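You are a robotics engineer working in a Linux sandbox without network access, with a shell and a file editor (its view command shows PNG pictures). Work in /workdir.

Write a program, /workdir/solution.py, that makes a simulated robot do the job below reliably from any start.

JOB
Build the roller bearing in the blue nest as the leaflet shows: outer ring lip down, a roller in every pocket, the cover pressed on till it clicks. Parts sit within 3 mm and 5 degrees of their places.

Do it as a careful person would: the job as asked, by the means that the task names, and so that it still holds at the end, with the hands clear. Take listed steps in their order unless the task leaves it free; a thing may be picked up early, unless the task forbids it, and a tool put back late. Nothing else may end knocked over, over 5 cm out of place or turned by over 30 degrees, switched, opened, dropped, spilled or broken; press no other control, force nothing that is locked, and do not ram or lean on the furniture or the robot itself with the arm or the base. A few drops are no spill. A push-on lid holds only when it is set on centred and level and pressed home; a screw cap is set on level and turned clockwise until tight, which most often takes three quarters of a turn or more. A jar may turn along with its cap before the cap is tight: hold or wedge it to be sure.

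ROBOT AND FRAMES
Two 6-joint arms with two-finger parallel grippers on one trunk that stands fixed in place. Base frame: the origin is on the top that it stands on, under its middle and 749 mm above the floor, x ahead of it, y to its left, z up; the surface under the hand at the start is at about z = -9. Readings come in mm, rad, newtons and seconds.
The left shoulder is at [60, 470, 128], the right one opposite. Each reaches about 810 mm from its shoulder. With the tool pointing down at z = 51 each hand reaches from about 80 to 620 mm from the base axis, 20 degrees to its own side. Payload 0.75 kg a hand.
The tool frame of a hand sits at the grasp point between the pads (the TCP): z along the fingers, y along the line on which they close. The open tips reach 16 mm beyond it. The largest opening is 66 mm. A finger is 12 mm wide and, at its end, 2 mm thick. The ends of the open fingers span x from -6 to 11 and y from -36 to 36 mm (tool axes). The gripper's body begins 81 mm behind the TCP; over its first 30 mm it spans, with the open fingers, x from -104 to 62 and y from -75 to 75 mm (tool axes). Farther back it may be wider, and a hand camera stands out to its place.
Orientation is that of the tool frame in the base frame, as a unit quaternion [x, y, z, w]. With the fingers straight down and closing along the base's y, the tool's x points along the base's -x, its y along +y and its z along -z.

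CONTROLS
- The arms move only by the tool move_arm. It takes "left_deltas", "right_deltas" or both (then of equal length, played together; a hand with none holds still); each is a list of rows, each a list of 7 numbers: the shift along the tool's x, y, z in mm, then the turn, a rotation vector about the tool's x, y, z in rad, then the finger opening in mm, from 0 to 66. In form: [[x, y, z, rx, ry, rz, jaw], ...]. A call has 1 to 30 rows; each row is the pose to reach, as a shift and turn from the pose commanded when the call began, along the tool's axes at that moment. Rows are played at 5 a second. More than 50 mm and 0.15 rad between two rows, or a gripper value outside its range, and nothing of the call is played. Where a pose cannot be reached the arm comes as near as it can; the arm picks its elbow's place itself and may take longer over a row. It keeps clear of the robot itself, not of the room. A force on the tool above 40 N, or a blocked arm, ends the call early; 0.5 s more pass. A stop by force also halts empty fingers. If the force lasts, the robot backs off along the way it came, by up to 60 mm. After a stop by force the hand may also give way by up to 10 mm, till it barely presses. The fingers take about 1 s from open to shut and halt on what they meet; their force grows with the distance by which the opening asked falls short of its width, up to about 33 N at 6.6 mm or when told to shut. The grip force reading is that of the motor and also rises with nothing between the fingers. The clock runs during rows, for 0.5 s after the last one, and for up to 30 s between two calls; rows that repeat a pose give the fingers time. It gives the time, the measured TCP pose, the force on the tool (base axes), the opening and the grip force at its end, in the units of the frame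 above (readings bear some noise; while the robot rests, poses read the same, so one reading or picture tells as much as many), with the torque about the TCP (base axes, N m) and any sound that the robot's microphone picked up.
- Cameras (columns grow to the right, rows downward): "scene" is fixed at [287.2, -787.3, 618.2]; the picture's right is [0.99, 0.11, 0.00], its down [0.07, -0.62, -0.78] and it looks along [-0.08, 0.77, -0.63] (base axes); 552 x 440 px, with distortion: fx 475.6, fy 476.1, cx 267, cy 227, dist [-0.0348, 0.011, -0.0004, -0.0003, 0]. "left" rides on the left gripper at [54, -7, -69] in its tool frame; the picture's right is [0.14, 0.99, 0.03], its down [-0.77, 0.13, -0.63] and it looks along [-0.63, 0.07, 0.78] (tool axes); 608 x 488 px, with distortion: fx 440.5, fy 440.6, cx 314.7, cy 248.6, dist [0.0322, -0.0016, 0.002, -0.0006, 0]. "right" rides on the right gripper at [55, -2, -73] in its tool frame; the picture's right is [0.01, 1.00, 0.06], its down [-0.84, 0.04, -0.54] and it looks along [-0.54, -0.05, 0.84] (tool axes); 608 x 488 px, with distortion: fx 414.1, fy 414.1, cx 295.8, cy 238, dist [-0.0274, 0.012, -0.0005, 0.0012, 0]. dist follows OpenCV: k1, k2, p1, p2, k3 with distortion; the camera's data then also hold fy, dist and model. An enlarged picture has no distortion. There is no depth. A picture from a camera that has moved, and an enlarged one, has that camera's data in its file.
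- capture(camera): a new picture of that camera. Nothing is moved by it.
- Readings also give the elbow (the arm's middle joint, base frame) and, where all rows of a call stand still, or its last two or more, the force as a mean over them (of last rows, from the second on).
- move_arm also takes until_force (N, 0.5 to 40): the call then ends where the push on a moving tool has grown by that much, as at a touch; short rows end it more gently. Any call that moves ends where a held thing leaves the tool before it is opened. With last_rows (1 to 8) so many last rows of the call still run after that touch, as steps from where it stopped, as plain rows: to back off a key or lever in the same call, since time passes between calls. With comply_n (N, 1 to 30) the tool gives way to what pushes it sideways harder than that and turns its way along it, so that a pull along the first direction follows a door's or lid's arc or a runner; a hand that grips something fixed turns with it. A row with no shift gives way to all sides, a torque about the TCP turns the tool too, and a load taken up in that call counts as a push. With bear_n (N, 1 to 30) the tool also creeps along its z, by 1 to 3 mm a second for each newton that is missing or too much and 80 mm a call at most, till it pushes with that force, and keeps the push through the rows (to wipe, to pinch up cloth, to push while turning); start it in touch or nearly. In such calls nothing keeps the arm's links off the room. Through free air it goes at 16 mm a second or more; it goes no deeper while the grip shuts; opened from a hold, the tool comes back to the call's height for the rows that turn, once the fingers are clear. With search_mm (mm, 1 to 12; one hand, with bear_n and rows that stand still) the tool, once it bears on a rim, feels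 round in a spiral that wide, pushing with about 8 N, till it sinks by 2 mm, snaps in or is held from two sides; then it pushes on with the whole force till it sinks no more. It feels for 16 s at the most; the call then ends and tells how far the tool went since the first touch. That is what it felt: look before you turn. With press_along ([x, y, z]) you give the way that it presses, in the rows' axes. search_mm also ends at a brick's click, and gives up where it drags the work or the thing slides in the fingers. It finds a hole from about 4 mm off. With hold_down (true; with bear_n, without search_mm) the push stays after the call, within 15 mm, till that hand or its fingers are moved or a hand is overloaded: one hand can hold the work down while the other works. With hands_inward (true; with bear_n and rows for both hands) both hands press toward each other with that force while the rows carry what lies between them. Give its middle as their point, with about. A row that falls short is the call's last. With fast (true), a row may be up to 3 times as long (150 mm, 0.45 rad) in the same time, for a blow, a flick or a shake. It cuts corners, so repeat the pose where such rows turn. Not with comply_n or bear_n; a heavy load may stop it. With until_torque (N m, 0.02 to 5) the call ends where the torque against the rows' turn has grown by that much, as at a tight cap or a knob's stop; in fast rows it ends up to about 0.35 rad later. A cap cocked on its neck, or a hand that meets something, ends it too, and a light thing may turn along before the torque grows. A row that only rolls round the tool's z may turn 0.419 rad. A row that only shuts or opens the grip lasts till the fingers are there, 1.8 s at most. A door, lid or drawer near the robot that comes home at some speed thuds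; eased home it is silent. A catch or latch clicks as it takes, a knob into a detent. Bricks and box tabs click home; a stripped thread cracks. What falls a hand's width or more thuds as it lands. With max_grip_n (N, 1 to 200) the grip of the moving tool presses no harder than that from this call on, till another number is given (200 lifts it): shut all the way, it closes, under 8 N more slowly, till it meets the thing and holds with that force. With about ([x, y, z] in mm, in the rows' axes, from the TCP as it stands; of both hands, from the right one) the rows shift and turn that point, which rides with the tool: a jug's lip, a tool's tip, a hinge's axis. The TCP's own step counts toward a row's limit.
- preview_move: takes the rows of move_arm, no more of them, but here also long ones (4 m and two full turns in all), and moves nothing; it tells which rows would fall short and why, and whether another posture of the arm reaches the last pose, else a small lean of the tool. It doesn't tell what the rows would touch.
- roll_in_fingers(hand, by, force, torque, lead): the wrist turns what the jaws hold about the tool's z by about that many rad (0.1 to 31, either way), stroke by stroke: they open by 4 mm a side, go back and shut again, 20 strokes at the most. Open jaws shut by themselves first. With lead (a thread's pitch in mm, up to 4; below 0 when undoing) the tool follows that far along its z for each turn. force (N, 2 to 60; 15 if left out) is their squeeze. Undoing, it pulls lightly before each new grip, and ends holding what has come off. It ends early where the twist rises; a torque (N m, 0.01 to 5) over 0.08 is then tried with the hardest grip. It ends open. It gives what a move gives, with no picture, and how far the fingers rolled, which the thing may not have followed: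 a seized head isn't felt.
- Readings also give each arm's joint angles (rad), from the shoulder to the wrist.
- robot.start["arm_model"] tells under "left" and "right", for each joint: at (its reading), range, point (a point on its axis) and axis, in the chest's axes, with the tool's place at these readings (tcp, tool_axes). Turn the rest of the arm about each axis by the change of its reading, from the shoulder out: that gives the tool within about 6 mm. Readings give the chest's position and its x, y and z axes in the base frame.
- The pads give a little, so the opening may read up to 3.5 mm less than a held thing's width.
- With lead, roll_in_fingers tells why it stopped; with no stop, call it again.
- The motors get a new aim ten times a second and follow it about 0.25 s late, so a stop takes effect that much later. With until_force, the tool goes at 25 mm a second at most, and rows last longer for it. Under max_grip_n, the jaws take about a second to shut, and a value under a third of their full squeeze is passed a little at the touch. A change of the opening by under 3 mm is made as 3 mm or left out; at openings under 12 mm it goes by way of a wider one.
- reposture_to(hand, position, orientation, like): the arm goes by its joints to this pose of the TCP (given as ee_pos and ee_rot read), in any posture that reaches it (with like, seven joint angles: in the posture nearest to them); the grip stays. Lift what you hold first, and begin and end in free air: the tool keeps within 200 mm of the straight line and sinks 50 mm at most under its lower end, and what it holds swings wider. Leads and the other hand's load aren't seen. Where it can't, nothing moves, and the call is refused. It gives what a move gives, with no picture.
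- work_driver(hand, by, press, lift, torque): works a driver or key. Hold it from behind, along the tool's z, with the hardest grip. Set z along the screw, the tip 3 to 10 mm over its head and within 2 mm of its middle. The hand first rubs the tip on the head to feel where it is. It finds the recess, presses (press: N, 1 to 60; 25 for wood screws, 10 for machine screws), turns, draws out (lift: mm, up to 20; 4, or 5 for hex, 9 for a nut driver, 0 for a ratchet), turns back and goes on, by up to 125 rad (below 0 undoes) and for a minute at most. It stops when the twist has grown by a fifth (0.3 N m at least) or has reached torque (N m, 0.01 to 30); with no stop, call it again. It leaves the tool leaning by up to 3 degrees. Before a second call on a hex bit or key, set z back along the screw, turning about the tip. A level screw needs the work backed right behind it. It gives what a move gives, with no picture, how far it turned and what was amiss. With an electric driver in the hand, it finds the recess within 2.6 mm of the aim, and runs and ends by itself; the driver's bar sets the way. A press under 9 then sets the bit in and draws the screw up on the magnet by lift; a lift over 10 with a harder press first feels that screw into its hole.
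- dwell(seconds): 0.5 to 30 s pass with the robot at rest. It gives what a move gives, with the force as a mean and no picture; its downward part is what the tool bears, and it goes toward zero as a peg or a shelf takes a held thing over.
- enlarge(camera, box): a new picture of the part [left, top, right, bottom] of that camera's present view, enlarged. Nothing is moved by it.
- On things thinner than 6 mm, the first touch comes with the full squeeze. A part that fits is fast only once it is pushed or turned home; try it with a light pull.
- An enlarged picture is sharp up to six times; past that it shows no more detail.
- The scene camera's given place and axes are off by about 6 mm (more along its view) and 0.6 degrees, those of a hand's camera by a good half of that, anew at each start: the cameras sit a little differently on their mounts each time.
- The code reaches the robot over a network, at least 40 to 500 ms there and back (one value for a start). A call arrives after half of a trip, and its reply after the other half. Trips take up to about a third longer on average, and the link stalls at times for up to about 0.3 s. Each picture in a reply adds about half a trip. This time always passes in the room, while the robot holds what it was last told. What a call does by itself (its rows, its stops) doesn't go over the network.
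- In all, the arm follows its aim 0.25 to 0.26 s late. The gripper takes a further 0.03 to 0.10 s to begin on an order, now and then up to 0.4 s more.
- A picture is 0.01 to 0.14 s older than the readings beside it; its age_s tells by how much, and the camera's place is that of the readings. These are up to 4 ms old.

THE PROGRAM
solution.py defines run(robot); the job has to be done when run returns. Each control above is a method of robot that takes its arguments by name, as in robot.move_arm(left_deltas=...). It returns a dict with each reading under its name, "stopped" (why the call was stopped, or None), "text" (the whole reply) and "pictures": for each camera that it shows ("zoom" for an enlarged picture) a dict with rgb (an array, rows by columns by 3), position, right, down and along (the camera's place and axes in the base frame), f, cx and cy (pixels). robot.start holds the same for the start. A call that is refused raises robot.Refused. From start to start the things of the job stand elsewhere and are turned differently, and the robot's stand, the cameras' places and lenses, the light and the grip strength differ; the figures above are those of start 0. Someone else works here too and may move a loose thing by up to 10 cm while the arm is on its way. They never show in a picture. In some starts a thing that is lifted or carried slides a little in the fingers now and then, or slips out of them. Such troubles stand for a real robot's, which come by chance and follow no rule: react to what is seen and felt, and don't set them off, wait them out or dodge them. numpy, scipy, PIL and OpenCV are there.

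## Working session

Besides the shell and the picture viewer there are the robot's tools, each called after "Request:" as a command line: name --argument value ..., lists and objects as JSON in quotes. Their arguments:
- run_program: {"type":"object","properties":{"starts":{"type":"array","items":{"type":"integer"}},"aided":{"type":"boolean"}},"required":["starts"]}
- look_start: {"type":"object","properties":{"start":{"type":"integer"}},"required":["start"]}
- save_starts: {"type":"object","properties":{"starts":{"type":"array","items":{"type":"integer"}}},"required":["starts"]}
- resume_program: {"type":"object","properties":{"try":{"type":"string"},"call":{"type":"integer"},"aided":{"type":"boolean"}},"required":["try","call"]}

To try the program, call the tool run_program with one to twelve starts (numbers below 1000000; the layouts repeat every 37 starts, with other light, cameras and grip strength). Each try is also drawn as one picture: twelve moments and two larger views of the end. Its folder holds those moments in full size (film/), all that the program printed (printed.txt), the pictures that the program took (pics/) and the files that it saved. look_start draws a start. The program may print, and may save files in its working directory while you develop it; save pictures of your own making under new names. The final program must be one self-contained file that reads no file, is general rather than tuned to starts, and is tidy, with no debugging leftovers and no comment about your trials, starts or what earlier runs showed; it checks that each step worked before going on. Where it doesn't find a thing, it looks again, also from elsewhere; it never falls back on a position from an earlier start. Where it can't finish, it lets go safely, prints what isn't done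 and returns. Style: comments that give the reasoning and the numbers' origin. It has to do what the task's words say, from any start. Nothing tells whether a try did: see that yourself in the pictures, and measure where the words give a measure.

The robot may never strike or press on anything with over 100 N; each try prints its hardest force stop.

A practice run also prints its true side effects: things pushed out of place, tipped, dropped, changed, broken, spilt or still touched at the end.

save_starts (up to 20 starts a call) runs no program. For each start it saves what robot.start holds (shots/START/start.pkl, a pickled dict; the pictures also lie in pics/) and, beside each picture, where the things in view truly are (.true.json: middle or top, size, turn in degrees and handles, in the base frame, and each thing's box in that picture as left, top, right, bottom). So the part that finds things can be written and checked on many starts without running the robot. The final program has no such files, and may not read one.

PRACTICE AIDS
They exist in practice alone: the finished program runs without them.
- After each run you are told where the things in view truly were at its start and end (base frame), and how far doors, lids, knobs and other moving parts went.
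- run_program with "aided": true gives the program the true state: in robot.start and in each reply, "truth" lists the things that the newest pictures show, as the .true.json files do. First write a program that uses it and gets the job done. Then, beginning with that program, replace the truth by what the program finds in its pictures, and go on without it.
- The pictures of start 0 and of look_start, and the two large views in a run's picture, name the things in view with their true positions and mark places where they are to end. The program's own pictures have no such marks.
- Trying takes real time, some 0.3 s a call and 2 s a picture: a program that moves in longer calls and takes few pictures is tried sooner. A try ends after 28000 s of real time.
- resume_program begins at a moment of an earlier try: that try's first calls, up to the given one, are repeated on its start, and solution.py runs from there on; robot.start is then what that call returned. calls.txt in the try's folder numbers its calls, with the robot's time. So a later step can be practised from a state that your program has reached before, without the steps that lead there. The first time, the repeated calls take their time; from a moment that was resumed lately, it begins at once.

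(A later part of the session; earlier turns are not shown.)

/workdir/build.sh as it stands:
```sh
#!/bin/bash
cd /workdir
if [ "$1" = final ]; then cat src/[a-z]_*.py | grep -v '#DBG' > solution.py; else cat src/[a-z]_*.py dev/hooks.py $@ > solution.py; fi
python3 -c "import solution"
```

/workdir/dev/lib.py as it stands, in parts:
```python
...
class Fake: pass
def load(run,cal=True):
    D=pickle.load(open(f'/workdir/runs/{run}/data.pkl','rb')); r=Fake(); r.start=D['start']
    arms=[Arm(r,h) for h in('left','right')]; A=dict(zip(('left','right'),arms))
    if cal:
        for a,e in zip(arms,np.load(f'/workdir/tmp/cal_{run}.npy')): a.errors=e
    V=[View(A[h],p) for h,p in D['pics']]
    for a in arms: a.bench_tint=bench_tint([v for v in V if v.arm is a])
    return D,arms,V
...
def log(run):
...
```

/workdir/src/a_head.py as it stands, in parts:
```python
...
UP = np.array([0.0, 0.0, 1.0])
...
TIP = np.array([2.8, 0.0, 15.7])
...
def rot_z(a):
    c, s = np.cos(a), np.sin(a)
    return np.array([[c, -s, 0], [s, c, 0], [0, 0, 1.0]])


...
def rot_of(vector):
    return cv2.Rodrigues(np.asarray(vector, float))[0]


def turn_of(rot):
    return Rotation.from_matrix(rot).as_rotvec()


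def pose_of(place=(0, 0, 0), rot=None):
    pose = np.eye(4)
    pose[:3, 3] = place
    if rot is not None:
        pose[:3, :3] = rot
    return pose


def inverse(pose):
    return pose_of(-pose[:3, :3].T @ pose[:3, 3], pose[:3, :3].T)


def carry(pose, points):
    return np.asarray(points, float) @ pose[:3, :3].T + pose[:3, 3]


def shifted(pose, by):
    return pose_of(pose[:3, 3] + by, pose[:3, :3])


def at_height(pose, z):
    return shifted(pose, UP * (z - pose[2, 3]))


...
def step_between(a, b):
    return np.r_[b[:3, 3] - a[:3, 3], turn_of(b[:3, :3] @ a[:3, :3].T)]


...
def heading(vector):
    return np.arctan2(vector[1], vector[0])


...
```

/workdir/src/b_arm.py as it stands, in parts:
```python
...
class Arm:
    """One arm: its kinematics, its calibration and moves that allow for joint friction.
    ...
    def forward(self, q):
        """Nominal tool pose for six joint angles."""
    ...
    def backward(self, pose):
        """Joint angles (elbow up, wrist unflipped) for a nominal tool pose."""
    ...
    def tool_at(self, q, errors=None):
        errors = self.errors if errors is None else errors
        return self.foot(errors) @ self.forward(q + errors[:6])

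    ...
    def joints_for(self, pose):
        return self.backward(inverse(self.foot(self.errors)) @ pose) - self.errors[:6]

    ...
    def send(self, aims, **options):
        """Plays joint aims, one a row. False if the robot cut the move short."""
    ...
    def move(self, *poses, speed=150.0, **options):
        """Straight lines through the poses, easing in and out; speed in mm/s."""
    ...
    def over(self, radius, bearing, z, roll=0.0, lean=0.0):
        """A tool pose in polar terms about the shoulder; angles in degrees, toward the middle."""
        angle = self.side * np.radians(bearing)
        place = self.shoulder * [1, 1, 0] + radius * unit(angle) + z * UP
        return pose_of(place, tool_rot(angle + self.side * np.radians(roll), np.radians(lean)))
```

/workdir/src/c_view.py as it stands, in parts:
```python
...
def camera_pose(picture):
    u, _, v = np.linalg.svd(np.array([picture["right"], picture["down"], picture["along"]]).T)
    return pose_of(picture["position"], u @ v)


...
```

View /workdir/tmp/m1.png

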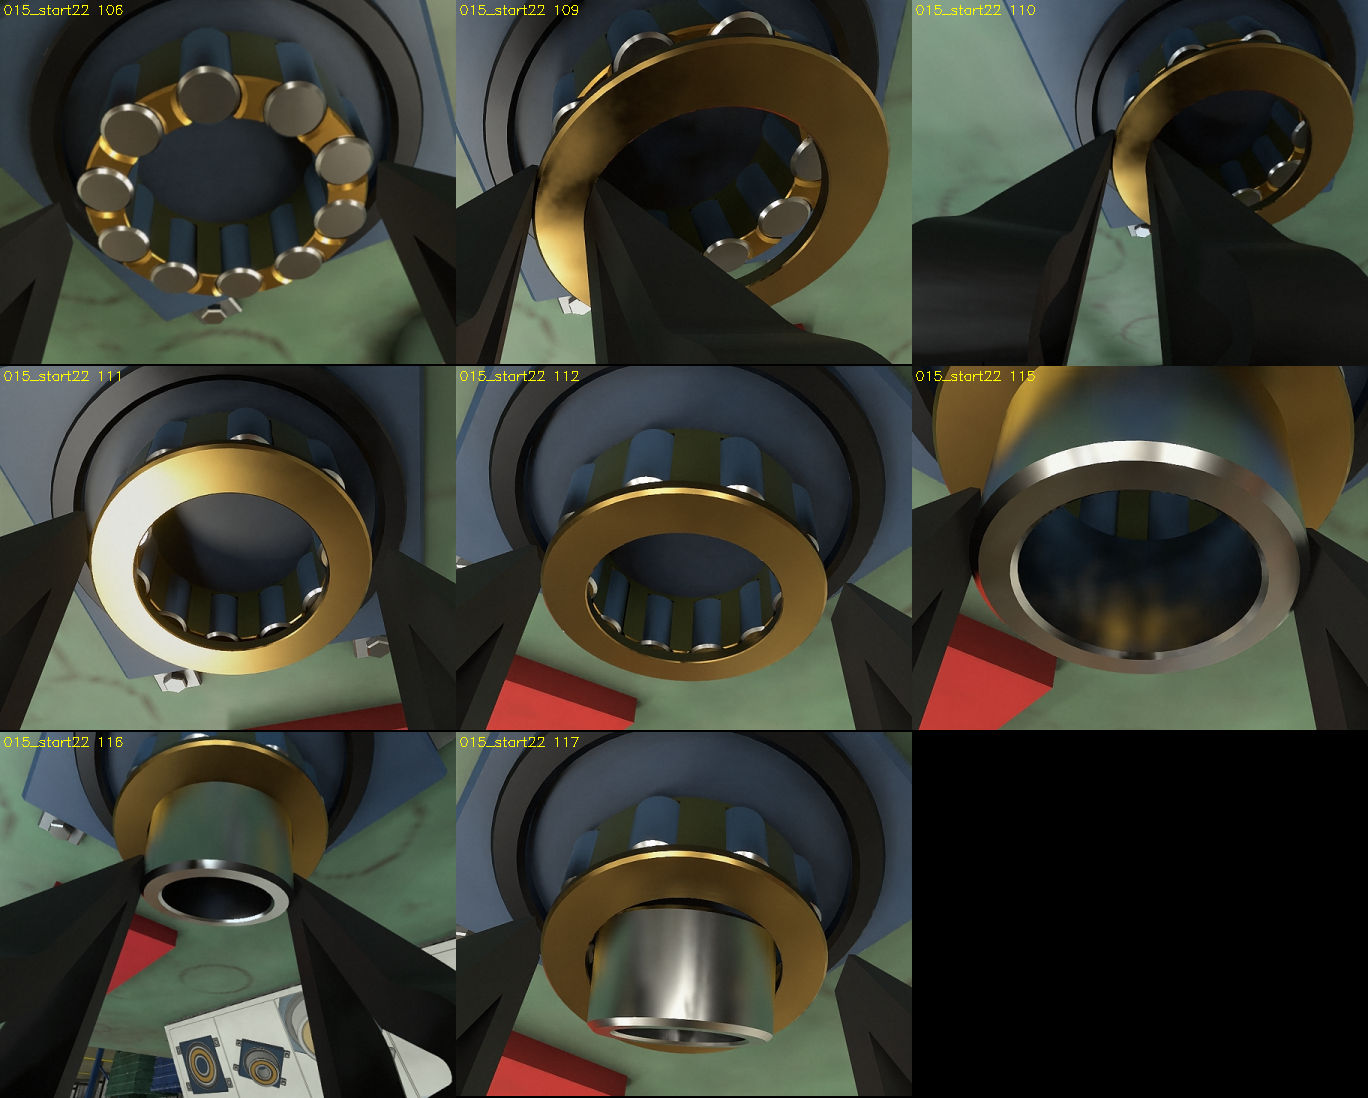

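```bash
cd /workdir && ls shots | head -50 | tr '\n' ' '; ls shots/4 shots/4/pics; python3 - <<'E'
import json,glob
for f in glob.glob('/workdir/shots/4/pics/*scene.true.json'):
    d=json.load(open(f))
    for t in (d if isinstance(d,list) else d.get('things',d)):
        print(json.dumps(t)[:300])
E
ls tmp/*.png | head -50
```

```text
0 1 10 11 12 13 14 15 16 17 18 19 2 20 21 22 23 24 25 26 27 28 29 3 30 31 32 33 34 35 36 37 38 39 4 5 6 7 8 9 shots/4:
pics
start.pkl

shots/4/pics:
000_left.json
000_left.png
000_left.true.json
000_right.json
000_right.png
000_right.true.json
000_scene.json
000_scene.png
000_scene.true.json
{"name": "outer ring", "centre": [207.0, 107.0, 14.0], "size": [99.0, 99.0, 31.0], "yaw": 78.0, "tilt": 0, "foot_top_z": [-1.0, 29.0], "box": [167, 224, 219, 275]}
{"name": "brass cage", "centre": [121.0, 266.0, 12.0], "size": [79.0, 79.0, 26.0], "yaw": 95.0, "tilt": 0, "foot_top_z": [-1.0, 25.0], "box": [97, 285, 141, 326]}
{"name": "bearing roller", "centre": [173.0, 0.0, 10.0], "size": [15.0, 15.0, 23.0], "yaw": -143.0, "tilt": 0, "foot_top_z": [-1.0, 22.0], "box": [244, 253, 253, 263]}
{"name": "bearing roller", "centre": [149.0, -364.0, 10.0], "size": [15.0, 15.0, 23.0], "yaw": 83.0, "tilt": 0, "foot_top_z": [-1.0, 22.0], "box": [424, 236, 434, 245]}
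{"name": "bearing roller", "centre": [180.0, -327.0, 10.0], "size": [15.0, 15.0, 23.0], "yaw": 123.0, "tilt": 0, "foot_top_z": [-1.0, 22.0], "box": [402, 223, 412, 233]}
{"name": "bearing roller", "centre": [377.0, -23.0, 10.0], "size": [15.0, 15.0, 23.0], "yaw": 112.0, "tilt": 0, "foot_top_z": [-1.0, 22.0]}
{"name": "bearing roller", "centre": [400.0, -300.0, 10.0], "size": [15.0, 15.0, 23.0], "yaw": -100.0, "tilt": 0, "foot_top_z": [-1.0, 22.0], "box": [369, 124, 378, 134]}
{"name": "bearing roller", "centre": [122.0, -126.0, 10.0], "size": [15.0, 15.0, 23.0], "yaw": 94.0, "tilt": 0, "foot_top_z": [-1.0, 22.0], "box": [311, 268, 319, 278]}
{"name": "bearing roller", "centre": [389.0, -338.0, 10.0], "size": [15.0, 15.0, 23.0], "yaw": 122.0, "tilt": 0, "foot_top_z": [-1.0, 22.0], "box": [388, 126, 397, 136]}
{"name": "bearing roller", "centre": [374.0, -169.0, 10.0], "size": [15.0, 15.0, 23.0], "yaw": 123.0, "tilt": 0, "foot_top_z": [-1.0, 22.0], "box": [311, 145, 318, 156]}
{"name": "bearing roller", "centre": [392.0, -418.0, 10.0], "size": [15.0, 15.0, 23.0], "yaw": 111.0, "tilt": 0, "foot_top_z": [-1.0, 22.0], "box": [424, 119, 434, 129]}
{"name": "bearing roller", "centre": [29.0, -183.0, 10.0], "size": [15.0, 15.0, 23.0], "yaw": -108.0, "tilt": 0, "foot_top_z": [-1.0, 22.0], "box": [347, 311, 356, 319]}
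{"name": "inner ring", "centre": [366.0, 52.0, 14.0], "size": [53.0, 53.0, 31.0], "yaw": 116.0, "tilt": 0, "foot_top_z": [-1.0, 29.0], "box": [199, 173, 224, 184]}
{"name": "brass cage cover", "centre": [525.0, 156.0, 13.0], "size": [84.0, 84.0, 4.0], "yaw": 107.0, "tilt": 0, "foot_top_z": [11.0, 16.0], "box": [131, 89, 171, 126]}
{"name": "leaflet", "centre": [580.0, -254.0, 142.0], "size": [455.0, 209.0, 287.0], "yaw": -105.0, "tilt": 0, "foot_top_z": [-1.0, 286.0], "box": [223, -12, 480, 111]}
{"name": "roller holder", "centre": [245.0, -302.0, 6.0], "size": [230.0, 96.0, 15.0], "yaw": -92.0, "tilt": 0, "foot_top_z": [-1.0, 14.0], "box": [330, 170, 450, 230]}
tmp/b_013_start0.png
tmp/b_013_start1.png
tmp/b_013_start12.png
tmp/b_013_start13.png
tmp/b_013_start16.png
tmp/b_013_start17.png
tmp/b_013_start20.png
tmp/b_013_start28.png
tmp/b_013_start33.png
tmp/b_013_start5.png
tmp/b_013_start6.png
tmp/b_013_start7.png
tmp/b_014_start22.png
tmp/b_014_start24.png
tmp/b_014_start31.png
tmp/b_014_start34.png
tmp/b_014_start35.png
tmp/b_014_start38.png
tmp/m1.png
tmp/m2.png
```

```bash
cd /workdir && cut -c1-150 runs/015_start0/printed.txt | sed -n 15,130p
```

```text
 46 outer ring [436.9 -140.9 -0.2] right 0.67 lean 0.00 roll [3.00 -4.00]
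 47   see outer ring [-0.4 0.4 0.1] 0.92
 47   at grip False [0.4 -0.3 0.0 -0.1 0.0 -0.2]
 47   shut 7.40 7.75 33.40 [0.6 0.4 -0.2 0.1 -0.0 -0.3]
 47   lifted 7.40 [-0.8 0.1 0.9 0.1 0.1 -0.1]
 48   in hand 7.40 [0.6 0.5 0.1 -0.6 0.2 -0.0] 0.85
 49   in hand 7.40 [0.2 0.0 -0.5 0.1 -0.4 0.0] 0.80
 49   down False [-0.2 0.6 1.7 0.1 -0.2 0.3] None
 50   open [0.6 0.1 1.8 0.1 -0.5 0.3]
 51   see outer ring [-0.4 -0.2 -0.0] 0.93
 51 cage [50.4 198.8 0.7] left 1.40 lean -12.00 roll [13.00 -33.00]
 52   see cage [0.4 0.0 -0.0] 0.93
 52   at grip True [0.4 -0.2 0.4 0.1 -0.3 -0.1]
 52   shut 8.70 11.37 33.40 [0.4 0.2 -0.7 0.3 -0.4 -0.4]
 52   lifted 8.70 [1.4 1.5 0.1 0.2 -0.3 -0.7]
 52   way [-3.32 12 12 12 12]
 53   in hand 8.70 [-0.8 1.0 -0.8 0.1 -0.2 -0.3] 0.81
 53   see outer ring [-0.3 1.0 -0.0] 0.67
 54   in hand 8.70 [-0.7 1.0 -0.8 0.1 0.0 -0.4] 0.84
 54   down False [-0.7 -1.9 4.8 -0.3 0.4 0.7] None
 55   open [-0.5 -1.8 4.3 -0.3 0.4 1.2]
 56   see cage [-0.3 -0.1 -0.0] 0.94
 56 roller [382.6 31.9 0.0] left 1.00 lean -12.00 roll [1.00 -5.00]
 57   see roller [-0.0 -0.0 0.0] 0.87
 57   at grip True [-0.0 0.2 -1.0 0.3 0.2 -0.0]
 57   shut 14.50 15.92 32.70 [0.3 -0.4 -1.6 0.1 0.0 -0.1]
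 57   lifted 14.50 [0.3 -0.3 1.3 0.0 0.1 -0.3]
 58   in hand 14.50 [0.8 -0.1 -1.9 0.5 0.2 -0.1] 0.68
 58   see outer ring [-0.2 0.3 -0.0] 0.89
 58   see cage [-0.3 -0.3 -0.0] 0.84
 59   in hand 14.50 [0.2 0.3 -1.2 -0.0 0.0 0.0] 0.73
 59   down False [1.6 -3.8 5.2 -0.6 -0.2 0.2] None
 60   open [1.7 -4.1 5.2 -0.6 -0.3 0.2]
 61   see cage [0.1 -0.7 -0.0] 0.87
 61   see roller [-0.1 -0.3 0.0] 0.28
 61 roller [465.9 -330.9 0.0] right 0.00 lean 0.00 roll [2.00 1.00]
 62   see roller [0.0 0.8 0.0] 0.86
 62   at grip True [-0.4 0.6 0.5 -0.2 -0.1 0.1]
 62   shut 14.50 15.92 33.10 [-0.7 0.8 -0.1 0.0 0.1 0.4]
 62   lifted 14.50 [-1.0 -0.9 0.2 0.0 -0.3 -0.2]
 63   in hand 14.50 [0.2 -0.7 -0.2 2.0 1.3 -0.0] 0.73
 63   see outer ring [-0.0 -0.2 -0.0] 0.80
 63   see cage [0.1 -0.4 -0.0] 0.68
 64   in hand 14.50 [0.7 0.5 -1.6 -0.2 0.9 -0.0] 0.81
 64   down True [1.8 1.9 5.6 0.2 -0.5 -0.0] None
 65   open [1.0 1.6 2.8 0.1 -0.3 -0.0]
 66   see cage [-0.1 -0.4 -0.0] 0.81
 66   see roller [-11.4 16.9 -0.0] 0.35
 66 roller [230.1 -191.5 -0.1] right 0.00 lean 0.00 roll [-4.00 -2.00]
 67   see roller [-0.4 0.3 0.0] 0.87
 67   at grip True [-0.1 0.3 0.3 -0.2 0.0 0.1]
 67   shut 14.30 15.92 32.60 [0.6 0.1 0.3 -0.1 0.1 0.4]
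 67   lifted 14.30 [-0.1 -1.6 1.4 -0.2 0.1 -0.4]
 68   in hand 14.30 [0.9 -0.4 -0.2 1.5 1.3 0.0] 0.72
 68   see outer ring [0.1 -0.3 0.0] 0.79
 68   see cage [0.3 0.2 -0.0] 0.63
 69   in hand 14.30 [0.4 0.2 -0.6 0.3 0.1 0.0] 0.75
 69   down True [0.5 0.3 -0.1 -0.1 0.2 -0.0] None
 70   open [1.2 -0.1 -0.0 -0.1 0.2 -0.2]
 71   see cage [0.2 1.3 -0.0] 0.76
 71   see roller [-0.1 2.3 0.0] 0.83
 71 roller [133.5 -105.0 0.1] right 0.00 lean 0.00 roll [-2.00 3.00]
 72   see roller [-0.3 -0.1 0.0] 0.85
 72   at grip True [-0.5 -0.2 0.7 -0.1 -0.1 0.4]
 72   shut 14.50 15.92 32.60 [-1.2 -1.0 0.1 -0.2 -0.2 0.4]
 72   lifted 14.50 [-1.0 -2.7 0.6 -0.3 -0.2 0.2]
 73   in hand 14.50 [-0.2 -0.4 -1.0 1.5 1.9 -0.0] 0.70
 73   see outer ring [-0.1 -0.2 -0.0] 0.79
 73   see cage [0.3 0.1 0.0] 0.39
 74   in hand 14.50 [0.9 0.3 -6.3 -0.2 -5.4 0.0] 0.60
 74   down True [0.2 0.1 -0.6 -0.0 -0.0 0.1] None
 75   open [0.1 0.1 -0.6 -0.0 -0.0 0.1]
 76   see cage [0.4 -1.2 -0.0] 0.74
 76   see roller [0.4 -2.1 0.0] 0.55
 76 roller [188.3 6.9 0.2] right 0.07 lean 0.00 roll [31.00 -4.00]
 77   see roller [-0.4 0.7 0.0] 0.83
 77   at grip True [0.4 -0.3 -0.0 -0.3 -0.1 0.2]
 77   shut 14.50 15.92 33.10 [0.3 -0.5 -1.2 -0.4 -0.0 -0.1]
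 77   lifted 14.50 [0.3 -1.4 0.8 0.1 -0.1 -0.2]
 78   in hand 14.50 [0.4 0.3 -0.9 -0.1 1.8 -0.0] 0.73
 78   see outer ring [0.4 -0.5 -0.0] 0.86
 78   see cage [0.2 -0.3 -0.0] 0.46
 79   in hand 14.50 [-3.3 3.9 -1.0 -11.0 -7.5 -0.1] 0.50
 79   down True [0.4 -0.1 0.1 -0.1 0.1 0.1] None
 80   open [0.2 -0.7 -0.7 -0.2 0.2 -0.2]
 81   see cage [0.1 -0.1 -0.0] 0.73
 81   see roller [0.4 0.1 0.0] 0.76
 81 roller [232.1 67.6 0.2] left 1.00 lean -12.00 roll [-6.00 3.00]
 82   see roller [0.0 -0.2 0.0] 0.87
 82   at grip True [0.0 0.2 -0.1 -0.0 -0.2 -0.1]
 82   shut 14.50 15.92 32.90 [0.0 0.3 -0.4 -0.0 -0.2 -0.1]
 82   lifted 14.50 [-2.2 1.4 -0.5 0.0 0.4 0.6]
 83   in hand 14.50 [0.6 0.2 -1.4 -0.2 -0.1 0.0] 0.67
 83   see outer ring [0.2 0.3 -0.0] 0.87
 83   see cage [-0.1 0.8 -0.0] 0.56
 84   in hand 14.50 [0.6 0.3 -1.3 -0.1 0.2 0.0] 0.80
 84   down True [3.4 -1.1 7.3 -0.7 -0.5 0.2] None
 85   open [5.4 -0.3 7.2 -0.7 -0.7 0.3]
 86   see cage [-1.5 1.2 -0.0] 0.66
 86   see roller [-13.3 -0.9 -0.0] 0.35
 86 roller [239.3 -372.1 0.5] right 0.00 lean 0.00 roll [2.00 4.00]
 87   see roller [-0.4 -0.4 -0.0] 0.87
 87   at grip True [0.1 -0.5 0.1 -0.1 0.1 -0.2]
 87   shut 14.30 15.92 32.50 [0.0 -1.0 0.0 -0.3 0.1 -0.2]
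 87   lifted 14.20 [0.4 -0.4 -0.6 -0.1 0.0 -0.3]
 88   in hand 14.30 [0.9 -0.1 -0.5 0.7 2.4 0.0] 0.77
 88   see outer ring [0.0 0.1 -0.0] 0.77
 88   see cage [0.2 -0.2 -0.0] 0.52
 89   in hand 14.20 [-0.2 0.4 -0.4 -0.1 0.3 -0.0] 0.79
 89   down True [-0.2 -0.4 1.1 -0.1 -0.1 0.3] None
 90   open [0.1 -0.4 0.5 -0.2 -0.3 0.3]
 91   see cage [0.3 -0.6 -0.0] 0.69
 91   see roller [0.3 -0.1 0.0] 0.79
 91 roller [163.9 -232.0 0.1] right 0.00 lean 0.00 roll [4.00 -4.00]
 92   see roller [-0.4 0.1 0.0] 0.86
 92   at grip True [-0.1 -0.5 -1.1 -0.1 0.1 0.0]
```

```bash
cd /workdir && cat dev/t_fine.py dev/t_hyst.py; ls runs | tr '\n' ' '; ls tmp/*.py | tr '\n' ' '; python3 - <<'E'
import sys; sys.path[:0]=['/workdir/dev']
from lib import *
D=log('015_start0')
print(D['arms'][0].upper,D['arms'][0].fore,D['arms'][0].palm,D['arms'][0].crook,D['nest'][:3,3])
for h,n,q,w,f,t in D['sends']:
    if n in (58,59,63,64,83,84):
        a=D['A'][h]; p=carry(a.tool_at(q),TIP+[0,0,14]); d=p-a.shoulder
        print(h,n,'r %.1f t %.1f z %.1f'%(np.hypot(*d[:2]),heading(d)*np.hypot(*d[:2]),p[2]-D['nest'][2,3]),(q*1000).round(1),f)
E
```

```text
def run(robot):
    np.set_printoptions(suppress=True,linewidth=200,precision=2)
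    rng=np.random.default_rng(0)
    arms=[Arm(robot,h) for h in ('left','right')]
    for a in arms: a.move(a.over(230,10,250))
    a=arms[1]; E={}
    def rec(k,T):
        e=step_between(T,a.pose); E.setdefault(k,[]).append(rot_z(-a.q[0])@e[:3])
    for rad in (330,450,500,530,560,520):
      for mode in ('nudge','ramp','nudge','ramp'):
        T=a.over(rad,rng.uniform(55,70),110,rng.uniform(-90,90)); a.move(a.over(400,50,130)); a.move(T); rec('far',T)
        T=at_height(T,80); a.move(T,speed=50 if mode=='nudge' else 25); rec('down'+mode,T)
        for i in range(3):
            if mode=='nudge': a.settle(T,0,0,1)
            else:
                sd=a.send
                a.send=lambda aims,**k: sd([a.aim+(aims[-1]-a.aim)*t for t in (.4,.65,.82,.93,1,1)],**k)
                a.settle(T,0,0,1); a.send=sd
            rec(mode,T)
        T=at_height(a.pose,a.pose[2,3]-6); a.move(T,speed=20 if mode=='nudge' else 7); rec('ins6'+mode,T)
        T=at_height(a.pose,a.pose[2,3]-10); a.move(T,speed=20 if mode=='nudge' else 7); rec('ins10'+mode,T)
    for k,v in sorted(E.items()):
        v=np.array(v); print(k,'mean',v.mean(0),'rms',np.sqrt((v**2).mean(0)),'max',abs(v).max(0),'P<.6',(np.hypot(v[:,0],v[:,1])<.6).mean().round(2))

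import pickle
def run(robot):
    arms=[Arm(robot,h) for h in ('left','right')]
    for a in arms: a.move(a.over(230,10,250))
    a=arms[1]; a.move(a.over(500,62,110)); a.move(a.over(500,62,90),speed=30)
    L=[]
    for j,st,n in ((0,.0007,12),(1,.002,16),(2,.002,14),(4,.002,8)):
        for d in [1]*n+[-1]*(2*n)+[1]*(2*n)+[-1]*n:
            aim=a.aim.copy(); aim[j]+=d*st; a.send([aim]); L.append((j,aim,a.q,np.delete(a.reply['right_joint angles'],2),a.force))
    pickle.dump(L,open('data.pkl','wb'))
001_start0 004_start3 005_start0 005_start3 006_start0 007_start13 007_start20 007_start4 008_start1 009_start1 010_start1 010_start5 011_start1 011_start12 011_start5 012_start1 012_start12 012_start5 013_start0 013_start1 013_start12 013_start13 013_start16 013_start17 013_start20 013_start28 013_start33 013_start5 013_start6 013_start7 014_start22 014_start24 014_start31 014_start34 014_start35 014_start38 015_start0 015_start22 015_start4 tmp/an1.py tmp/an2.py tmp/cal.py tmp/cal7.py tmp/det.py tmp/det2.py tmp/det3.py tmp/det4.py tmp/fing.py tmp/fr.py tmp/geo.py tmp/geo2.py tmp/gr.py tmp/ly.py tmp/mont.py tmp/o1.py tmp/pics.py tmp/tab.py 305.85239904241394 300.0763402869343 199.73464897207992 0.19579544486774098 [285.93 -48.25  12.61]
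left 58 r 530.7 t -620.6 z 37.7 [1164.7  524.2 1357.5   -6.4 1086.2  -87.3] [-0.1 -2.4  4.2]
left 58 r 530.4 t -619.3 z 33.5 [1163.1  532.8 1356.4   -6.9 1085.8  -84.3] [-4.9  9.8  0.2]
left 58 r 532.0 t -619.9 z 34.3 [1160.5  534.5 1351.5   -6.6 1084.6  -88.6] [-5.6 12.9 -1.8]
left 58 r 534.9 t -623.6 z 40.1 [1160.7  522.4 1355.4   -5.5 1071.1  -88.4] [  6.2 -16.   -2.4]
left 58 r 530.3 t -618.1 z 33.4 [1160.7  527.4 1367.3   -5.5 1073.1  -92.8] [ 1.1 -1.1  3.5]
left 58 r 530.0 t -617.7 z 32.4 [1160.8  532.6 1360.6   -6.2 1081.7  -89.6] [-5.3 12.3  0.2]
left 58 r 532.4 t -620.4 z 34.7 [1159.9  531.2 1356.4   -5.  1077.3  -89.3] [ 1.3 -1.6 -6.2]
left 58 r 533.4 t -622.6 z 37.3 [1162.2  528.4 1352.7   -5.3 1079.5  -91.4] [ 2.5 -6.1 -5.2]
left 58 r 533.7 t -623.3 z 37.8 [1162.3  528.3 1351.6   -3.7 1079.7  -89.1] [  5.2 -11.3  -2.1]
left 59 r 536.9 t -627.0 z 24.6 [1162.5  550.8 1359.9   -4.4 1044.4  -86.9] [ 1.4 -3.7 14. ]
right 63 r 444.5 t 487.8 z 37.9 [1099.5  381.1 1564.7   15.1 1191.8   14.5] [1.2 0.4 3.5]
right 63 r 442.0 t 485.4 z 36.0 [1097.9  380.8 1572.    19.6 1191.6   13.8] [1.1 2.7 2.2]
right 63 r 442.0 t 485.0 z 36.0 [1096.8  380.8 1572.    19.6 1191.6   14.5] [-4.8 -8.5 -1. ]
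right 63 r 443.3 t 486.0 z 37.7 [1097.1  380.2 1566.8   17.3 1194.    15.7] [-5.  -9.6 -1. ]
right 63 r 443.4 t 486.2 z 37.7 [1097.4  380.4 1566.6   17.3 1194.1   16. ] [-4.6 -7.3 -1.2]
right 64 r 445.6 t 488.3 z 26.2 [1097.9  399.9 1576.9   15.3 1160.7   18.6] [ 1.6  0.8 10.2]
left 83 r 538.9 t -605.6 z 36.8 [1131.4  545.1 1326.4  -40.9 1085.2   57. ] [ 2.3 -2.8  3.7]
left 83 r 539.2 t -606.4 z 36.5 [1132.1  544.5 1328.9  -40.5 1080.6   57.6] [0.7 0.5 1.5]
left 83 r 539.5 t -608.1 z 40.3 [1133.9  537.7 1328.3  -39.1 1082.5   54.3] [  7.8 -15.4  -1.9]
left 83 r 539.0 t -607.6 z 36.1 [1135.   542.9 1333.2  -41.2 1076.1   49.3] [0.1 0.5 2.8]
left 84 r 541.5 t -607.8 z 27.6 [1129.9  553.8 1345.8  -40.9 1042.6   52.4] [-1.2  4.   7.9]
```

```bash
cd /workdir && cat > dev/t_wrist.py <<'E'


def run(robot):
    rng=np.random.default_rng(0)
    arms=[Arm(robot,h) for h in ('left','right')]
    for a in arms: a.move(a.over(230,10,250))
    L=[]
    for a in arms:
      for rad in (380,530):
        T=a.over(rad,62,130); a.move(a.over(400,50,170)); a.move(T); a.move(at_height(T,115),speed=30)
        base=a.aim.copy()
        for mode in ('step','ramp','dither'):
          for i in range(12):
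            aim=base.copy(); aim[3:5]+=rng.uniform(-.008,.008,2)
            if mode=='step': rows=[aim,aim]
            elif mode=='ramp': rows=[a.aim+(aim-a.aim)*t for t in (.25,.5,.75,1,1)]
            else: rows=[aim+np.r_[0,0,0,.002,.003,0]*t for t in (1,1,-.8,-.8,.6,.6,-.4,-.4,0,0)]
            a.send(rows); L.append((a.hand,rad,mode,aim,a.q,a.force))
        # descents in small stages, shoulder alone and whole arm
        for mode in ('slow','stage'):
          for k in range(3):
            a.move(at_height(T,135),speed=40); a.move(at_height(T,115),speed=30); L.append((a.hand,rad,mode+'0',a.aim,a.q,a.force))
            for i in range(4):
                P=shifted(a.pose,-4*UP) if mode=='stage' else at_height(T,111-4*i)
                a.move(P,speed=20 if mode=='stage' else 4,free=False); L.append((a.hand,rad,mode,a.joints_for(P),a.q,a.force))
      a.move(a.over(400,50,170)); a.move(a.over(230,10,250))
    pickle.dump((L,dict(robot.start)),open('data.pkl','wb'))
E
./build.sh dev/t_wrist.py
```

```text
(no output)
```

Request:
run_program --starts '[0,1,5,12]'

```text
start 0: the program ran to its end; ended at 536 s after 306 calls; force stops 0; side effects: none; picture: runs/016_start0/film.png
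truly, at the start (base frame, mm): 
truly, at the end (base frame, mm):

start 1: the program ran to its end; ended at 593 s after 306 calls; force stops 0; side effects: none; picture: runs/016_start1/film.png
truly, at the start (base frame, mm): 
truly, at the end (base frame, mm):

start 5: the program ran to its end; ended at 602 s after 306 calls; force stops 0; side effects: none; picture: runs/016_start5/film.png
truly, at the start (base frame, mm): 
truly, at the end (base frame, mm):

start 12: the program ran to its end; ended at 532 s after 306 calls; force stops 0; side effects: none; picture: runs/016_start12/film.png
truly, at the start (base frame, mm): 
truly, at the end (base frame, mm):
```

```bash
cd /workdir && cat > tmp/wr.py <<'E'
import sys; sys.path[:0]=['/workdir/dev']
from lib import *
np.set_printoptions(precision=1)
for s in (0,1,5,12):
    L,st=pickle.load(open(f'runs/016_start{s}/data.pkl','rb')); r=Fake(); r.start=st
    A={h:Arm(r,h) for h in('left','right')}
    for mode in ('step','ramp','dither'):
        E=[];M=[]
        for h in A:
            for rad in (380,530):
                e=np.array([l[4]-l[3] for l in L if l[:3]==(h,rad,mode)]); M.append(e.mean(0)[3:5]); E.append(e-e.mean(0))
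        print(s,mode,'sd',np.concatenate(E).std(0)*1e3,'mean',np.ravel(M)*1e3)
    for mode in ('slow','stage'):
        for rad in (380,530):
            E=[]
            for l in L:
                if l[1:3]==(rad,mode):
                    a=A[l[0]]; E.append(rot_z(-a.side*l[4][0])@(carry(a.forward(l[4]),[0,0,30])-carry(a.forward(l[3]),[0,0,30])))
            E=np.array(E); print('   ',mode,rad,'mean',E.mean(0),'sd',E.std(0),'max',abs(E).max(0))
E
python3 tmp/wr.py; python3 - <<'E'
import json,glob,collections
C=collections.Counter()
for f in glob.glob('/workdir/shots/*/pics/*scene.true.json'):
    d=json.load(open(f))
    for t in (d if isinstance(d,list) else d.get('things',d)): C[t['name'],t.get('tilt')]+=1
print(C)
E
```

```text
0 step sd [0.8 1.1 2.3 2.9 3.9 1.5] mean [ 0.4 -2.3  0.6 -3.1 -3.4 -0.4  1.   3.3]
0 ramp sd [0.5 0.9 3.6 2.5 5.1 1.5] mean [ 3.3 -3.   0.6 -2.5 -2.8 -1.7 -2.3  6. ]
0 dither sd [0.5 0.9 3.  2.4 3.6 2.1] mean [ 3.4 -3.9 -0.  -2.8 -2.9 -1.3  0.3  6.6]
    slow 380 mean [-0.  -0.   0.2] sd [1.  0.4 1.2] max [2.1 0.8 3.1]
    slow 530 mean [ 0.1  0.3 -0.2] sd [1.3 0.6 2. ] max [2.6 1.4 4.3]
    stage 380 mean [0.7 0.  0.1] sd [0.5 0.2 0.7] max [1.8 0.4 1.3]
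    stage 530 mean [ 0.4 -0.1  1.8] sd [0.5 0.3 1.5] max [1.4 1.2 4. ]
1 step sd [0.6 2.  3.2 3.6 3.9 1.8] mean [-2.   0.1 -1.3  5.7  0.8 -1.9 -1.4 -1.3]
1 ramp sd [0.4 1.1 2.6 3.5 4.2 0.9] mean [-1.6  0.3 -1.   2.9  0.6 -3.9 -0.5 -1. ]
1 dither sd [0.7 0.7 2.2 3.  3.  1.6] mean [-2.  -1.1 -2.3  3.9 -0.5 -3.2  0.1 -1.6]
    slow 380 mean [0.3 0.2 0.3] sd [0.5 0.7 0.7] max [1.2 1.4 2.2]
    slow 530 mean [ 0.1 -0.1 -0.3] sd [0.8 0.8 1.8] max [1.5 1.4 4.1]
    stage 380 mean [ 0.2 -0.   0.3] sd [0.4 0.3 0.5] max [1. 1. 1.]
    stage 530 mean [ 0.2 -0.   1.3] sd [0.7 0.2 1.6] max [1.8 0.8 4.1]
5 step sd [0.9 1.2 2.9 3.7 3.9 2. ] mean [-3.7 -0.7 -1.8  4.6 -2.1  2.8 -0.7 -2.3]
5 ramp sd [0.7 0.8 1.4 3.6 4.2 1.6] mean [-5.7 -2.3 -3.1  4.2 -1.4  0.8 -1.9 -0.8]
5 dither sd [0.4 0.9 3.2 2.5 3.6 2.2] mean [-4.3 -3.2 -2.2  2.  -0.3  1.2 -0.9 -0.5]
    slow 380 mean [ 0.2 -0.2 -0.2] sd [0.6 0.2 0.8] max [1.3 0.8 2.2]
    slow 530 mean [ 0.4 -0.2  0.6] sd [1.2 0.7 2.9] max [2.6 1.9 6.9]
    stage 380 mean [ 0.1 -0.1 -0.1] sd [0.4 0.3 0.6] max [1.3 1.2 1.2]
    stage 530 mean [ 0.2 -0.   1.5] sd [0.7 0.2 1.7] max [1.4 0.5 4. ]
12 step sd [0.6 1.1 1.7 2.5 3.7 0.9] mean [ 0.1 -3.1 -2.4  0.3 -3.9 -3.9 -1.6  3.4]
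12 ramp sd [0.5 1.  1.9 3.  4.2 1.6] mean [ 2.  -3.1 -3.7  1.4 -6.  -3.  -0.3  5.6]
12 dither sd [0.5 0.8 2.  2.1 3.  1.1] mean [ 0.8 -0.4 -1.7  0.1 -4.5 -0.4  1.   4.7]
    slow 380 mean [ 0.5  0.1 -0. ] sd [0.4 0.5 0.7] max [1.3 1.  1.9]
    slow 530 mean [-0.   0.2  0.5] sd [0.8 0.4 3. ] max [1.6 1.  7.6]
    stage 380 mean [0.2 0.  0.1] sd [0.3 0.2 0.6] max [0.7 0.7 1.4]
    stage 530 mean [ 0.2 -0.   1.1] sd [0.6 0.2 1.8] max [1.2 0.5 4. ]
Counter({('bearing roller', 0): 262, ('outer ring', 0): 28, ('brass cage', 0): 28, ('inner ring', 0): 28, ('brass cage cover', 0): 28, ('roller holder', 0): 27, ('wooden rest', 0): 20, ('leaflet', 0): 16, ('bearing roller', 90): 8, ('roller holder', 180): 1})
```

```bash
cd /workdir && cat > tmp/wr2.py <<'E'
import sys; sys.path[:0]=['/workdir/dev']
from lib import *
np.set_printoptions(precision=1)
L,st=pickle.load(open(f'runs/016_start0/data.pkl','rb')); r=Fake(); r.start=st
a=Arm(r,'right')
X=[l for l in L if l[:2]==('right',380) and l[2] in('step','ramp')]
for l in X:
    print((l[3]-X[0][3])[3:5]*1e3,(l[4]-X[0][4])*1e3,step_between(a.forward(l[3]),a.forward(l[4]))*[1,1,1,1e3,1e3,1e3],l[5])
E
python3 tmp/wr2.py; sed -n 8,14p runs/016_start0/calls.txt | cut -c1-400
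```

```text
[0. 0.] [0. 0. 0. 0. 0. 0.] [ 1.6  0.7 -0.5  1.   0.4  2.3] [-0.3 -0.2  1.7]
[-5.8 -1.4] [ 1.7  1.1  0.3 -8.4  1.   6.2] [ 1.2  0.3 -1.  -3.5  0.1 -1.4] [-0.8 -2.4  0.9]
[ 0.1 -1.3] [ 3.6  1.3  0.5 -9.1  3.4  8.4] [ 1.4 -0.4 -1.1 -8.8 -4.3  0.7] [-2.9 -6.4 -0.2]
[-6.3 -8.7] [  4.2   1.8   1.8 -10.9  -9.1   5.2] [ 0.7  0.6 -1.7 -3.9 -1.9  2.9] [1.6 1.4 3.4]
[-5.2 -4.1] [ 4.4 -0.4  5.2 -8.  -9.6  7.2] [ 0.3  0.9 -1.8  0.4 -2.2  0.5] [-1.1 -0.6  1.3]
[-2.1 -3.3] [ 4.4 -0.4  5.2 -8.  -9.6  7.2] [ 0.9  0.7 -1.8 -0.3 -5.2  1.6] [0.6 1.1 2.3]
[  8.6 -12.5] [ 4.4  0.9  3.3 -0.3 -8.7  6.3] [  0.7  -0.8  -1.8 -10.1  -3.2   3.6] [-1.7 -2.6  1.5]
[  7.3 -13.6] [ 4.4  0.9  3.3 -0.3 -8.7  6.3] [  0.4  -0.9  -1.8 -10.5  -1.6   3.2] [-2.4 -4.4 -0.3]
[-0.4 -7.7] [ 4.1  0.8  3.5 -0.3 -8.8  5.9] [-0.2  0.7 -1.8 -1.8  2.   0.5] [ 0.1 -0.9  0.1]
[1.3 1.1] [ 4.7  0.9  3.8 -2.1  3.5  7.2] [-0.2 -0.2 -1.9 -6.9  0.9  1.1] [-1.5 -2.7 -1.2]
[ 5.9 -9.6] [ 4.5  1.8  3.9 -0.7 -3.   6.5] [ -0.   -1.3  -2.3 -12.8   0.7   2.7] [-2.7 -5.5  0.6]
[-2.2 -0.7] [ 4.9  1.6  4.2 -1.8 -4.8  9.9] [-0.3  1.2 -2.3 -0.4  1.6 -2.9] [-0.3 -2.8  0.5]
[ 7.6 -6.4] [ 5.7  1.5  3.6 -0.3 -9.6 10.3] [ 0.8  0.6 -2.1 -4.2 -5.3  0.5] [2.1 3.1 3.3]
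[-1.   1.4] [  8.1   1.9   7.8  -2.8 -10.3   9.1] [-0.8  2.  -3.4  2.  -2.1  2. ] [0.7 2.1 0. ]
[ -1.4 -11.6] [ 6.8  3.2  6.  -3.6 -7.1  5.3] [ -1.6  -0.7  -3.4 -12.1   5.    4.6] [-1.4 -2.4  0.4]
[ 7.6 -1.6] [ 7.2  1.8  7.6  3.  -8.7  3.4] [-0.5  0.8 -3.3 -3.  -2.4  7.7] [0.7 1.8 0.1]
[4.2 0.8] [ 7.   2.   7.   2.3 -5.5  6.2] [-0.8  1.  -3.2 -2.2  0.   3.8] [-1.1 -2.9  0.5]
[ 8.3 -2.6] [ 6.9  2.9  5.7  2.6 -0.8  6. ] [ -0.8  -0.5  -3.2 -10.8   0.6   5.2] [-2.1 -3.7 -1.7]
[  7.3 -10.6] [ 6.9  2.9  5.7  2.6 -0.8  6. ] [ -1.7  -1.8  -3.2 -17.4   5.2   4.9] [-3.3 -6.2 -2.4]
[-4.2 -3.8] [ 7.8  1.8  6.9 -1.7 -7.6  8.4] [-2.1  1.1 -3.1 -2.2  4.7  0.9] [-1.5 -2.5 -0.1]
[  4.9 -11.9] [ 7.6  2.   7.3 -1.4 -3.8  8. ] [ -1.7  -1.9  -3.3 -17.2   3.3   4.1] [-3.2 -5.8 -1.1]
[-0.2  0. ] [ 7.7  1.9  7.4 -2.5 -5.5  5.8] [-1.1  0.8 -3.3 -3.4  0.2  5. ] [-0.2  0.9 -0.5]
[ 2.5 -5.3] [ 7.   2.7  6.3 -1.4 -3.6  6.4] [ -1.2  -0.4  -3.3 -10.3   2.2   4.2] [-1.1 -3.4 -0.1]
[-3.4 -6.1] [ 6.8  3.4  5.  -9.1 -3.3  7.2] [ -0.7  -0.5  -3.2 -11.5   1.    3.9] [0.3 0.7 0.7]
8 15.2 s move_arm
9 16.2 s move_arm
10 17.3 s move_arm
11 18.3 s move_arm
12 19.4 s move_arm
13 20.4 s move_arm
14 21.4 s move_arm
```

```bash
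cd /workdir && cat > tmp/wr3.py <<'E'
import sys; sys.path[:0]=['/workdir/dev']
from lib import *
np.set_printoptions(precision=1)
D={s:pickle.load(open(f'runs/016_start{s}/data.pkl','rb')) for s in (0,1,5,12)}
for qm,qr in ((1e-6,1e-9),(1,1e-9),(1e-6,.01),(1,.01),(.5,.01),(.1,.01),(1,.005),(.5,.005),(1,np.radians(.5)),(1,.001),(.1,.001)):
    E=[]
    for s,(L,st) in D.items():
        r=Fake(); r.start=st
        for h in('left','right'):
            a=Arm(r,h)
            for rad in (380,530):
                X=[l for l in L if l[:2]==(h,rad) and l[2] in('step','ramp','dither')]
                C=a.forward(X[0][3]); e=[]
                for p,l in zip(X,X[1:]):
                    d=inverse(a.forward(p[3]))@a.forward(l[3])
                    C=C@pose_of(np.round(d[:3,3]/qm)*qm,rot_of(np.round(turn_of(d[:3,:3])/qr)*qr))
                    e.append(l[4]-a.backward(C))
                e=np.array(e); E.append(e-e.mean(0))
    print(qm,qr,np.concatenate(E).std(0)*1e3)
E
python3 tmp/wr3.py
```

```text
1e-06 1e-09 [0.8 1.6 3.  3.1 4.  1.7]
1 1e-09 [1.5 2.7 5.  3.1 4.3 2.2]
1e-06 0.01 [ 2.9  5.6  9.9  6.4 11.3  4.5]
1 0.01 [ 3.7  6.3 11.2  6.4 11.8  5.3]
0.5 0.01 [ 2.9  6.  10.5  6.4 11.6  4.5]
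0.1 0.01 [ 2.9  5.6  9.9  6.4 11.4  4.5]
1 0.005 [0.9 1.6 3.  4.7 5.2 2.3]
0.5 0.005 [2.  3.9 6.1 4.7 6.6 3.1]
1 0.008726646259971648 [2.9 4.  7.3 5.8 7.3 4.3]
1 0.001 [1.6 2.6 4.8 3.2 4.3 2.4]
0.1 0.001 [0.9 1.8 2.9 3.2 4.1 1.9]
```

```bash
cd /workdir && cat > tmp/wr4.py <<'E'
import sys,re,json; sys.path[:0]=['/workdir/dev']
from lib import *
np.set_printoptions(precision=2)
for run in ('015_start0','015_start22'):
    D=log(run); E=[];P=[];C=[];last={}
    for h,n,q,w,f,t in D['sends']:
        j=np.delete(json.loads(re.search(h+r'_joint angles: (\[.*?\])',t).group(1)),2); a=D['A'][h]
        E.append(q-j); P.append(step_between(a.forward(j),a.forward(q))); last[n+1]=(h,j,q)
    print('q-j mean',np.mean(E,0)*1e3,'sd',np.std(E,0)*1e3); print('pose sd',np.std(P,0)*[1,1,1,1e3,1e3,1e3],'mean',np.mean(P,0)*[1,1,1,1e3,1e3,1e3])
    for hand in ('left','right'):
        C=[];C2=[]
        for n,(h,j,q) in last.items():
            if n<=len(D['views']) and D['views'][n-1]['hand']==h==hand:
                a=D['A'][h]; c=camera_pose(D['views'][n-1]['pic'])
                C.append(step_between(a.mount,inverse(a.forward(j))@c)); C2.append(step_between(a.mount,inverse(a.forward(q))@c))
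        print(hand,'cam vs joints mean',np.mean(C,0)*[1,1,1,1e3,1e3,1e3],'sd',np.std(C,0)*[1,1,1,1e3,1e3,1e3],' vs pose sd',np.std(C2,0)*[1,1,1,1e3,1e3,1e3])
print(D['sends'][100][-1]); print({k:v for k,v in D['views'][60]['pic'].items()}); print(D['start']['left_joint angles'])
E
python3 tmp/wr4.py
```

```text
q-j mean [-0.01 -0.44  0.53  0.03 -0.89  0.77] sd [0.8  0.89 1.19 1.14 1.25 1.32]
pose sd [0.29 0.27 0.36 1.39 1.17 1.42] mean [ 0.04  0.    0.06  0.04 -0.36 -0.18]
left cam vs joints mean [ 0.12 -0.46  0.15 -1.41 -0.65 -1.16] sd [0.23 0.25 0.32 0.7  1.1  0.86]  vs pose sd [0.15 0.15 0.18 0.93 0.82 0.88]
right cam vs joints mean [-0.01 -0.05  0.08 -0.97 -0.57  0.06] sd [0.19 0.26 0.29 0.58 1.11 0.82]  vs pose sd [0.18 0.17 0.16 0.94 0.8  0.8 ]
q-j mean [ 0.07 -0.22  0.37 -0.05 -0.7   1.01] sd [0.7  0.92 1.22 1.06 1.38 1.27]
pose sd [0.26 0.25 0.32 1.29 1.04 1.46] mean [-0.    0.02 -0.01 -0.04 -0.38  0.06]
left cam vs joints mean [ 0.19  0.16 -0.03 -0.68 -1.01 -0.55] sd [0.22 0.22 0.3  0.82 0.92 0.79]  vs pose sd [0.2  0.15 0.17 1.06 0.88 0.89]
right cam vs joints mean [-0.25 -0.31 -0.08 -1.14  0.5  -0.37] sd [0.2  0.23 0.26 0.64 1.11 0.77]  vs pose sd [0.16 0.15 0.14 0.87 0.81 0.72]
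time_s: 260.6
left_ee_pos: [194.0, 49.0, 38.1]
left_ee_rot: [0.615, 0.788, 0.026, 0.016]
left_contact_force: [1.3, -1.8, 4.5]
left_wrist_torque: [0.2, 0.16, 0.04]
left_gripper_width: 28.1
left_grip_force: 0.0
left_joint angles: [1.29, 0.422, 0.0, 1.632, -0.068, 1.094, -0.007]
left_elbow: [109.1, 299.8, 377.0]
right_ee_pos: [285.7, -430.6, 248.8]
right_ee_rot: [-0.085, 0.996, 0.003, 0.003]
right_contact_force: [0.1, -0.8, 0.2]
right_wrist_torque: [-0.03, 0.01, -0.04]
right_gripper_width: 66.1
right_grip_force: 0.1
right_joint angles: [0.169, -0.429, 0.0, 1.925, 0.005, 1.642, -0.002]
right_elbow: [-10.0, -481.9, 426.1]
left joints allow a turn about the tool's z of: [2.967, -2.967]
chest position: [-0.0, 0.0, 127.9]
chest axes: [[1.0, 0.0, 0.0], [0.0, 1.0, 0.0], [0.0, 0.0, 1.0]]
{'position': array([232.6,  60.5, 133.1]), 'right': array([0.85, 0.52, 0.06]), 'down': array([ 0.29, -0.56,  0.77]), 'along': array([ 0.44, -0.64, -0.63]), 'f': 648.1, 'cx': 342.4, 'cy': 349.6, 'age_s': 0.093}
[0.942, 0.487, 0.0, 0.833, 0.0, 1.84, 0.935]
```

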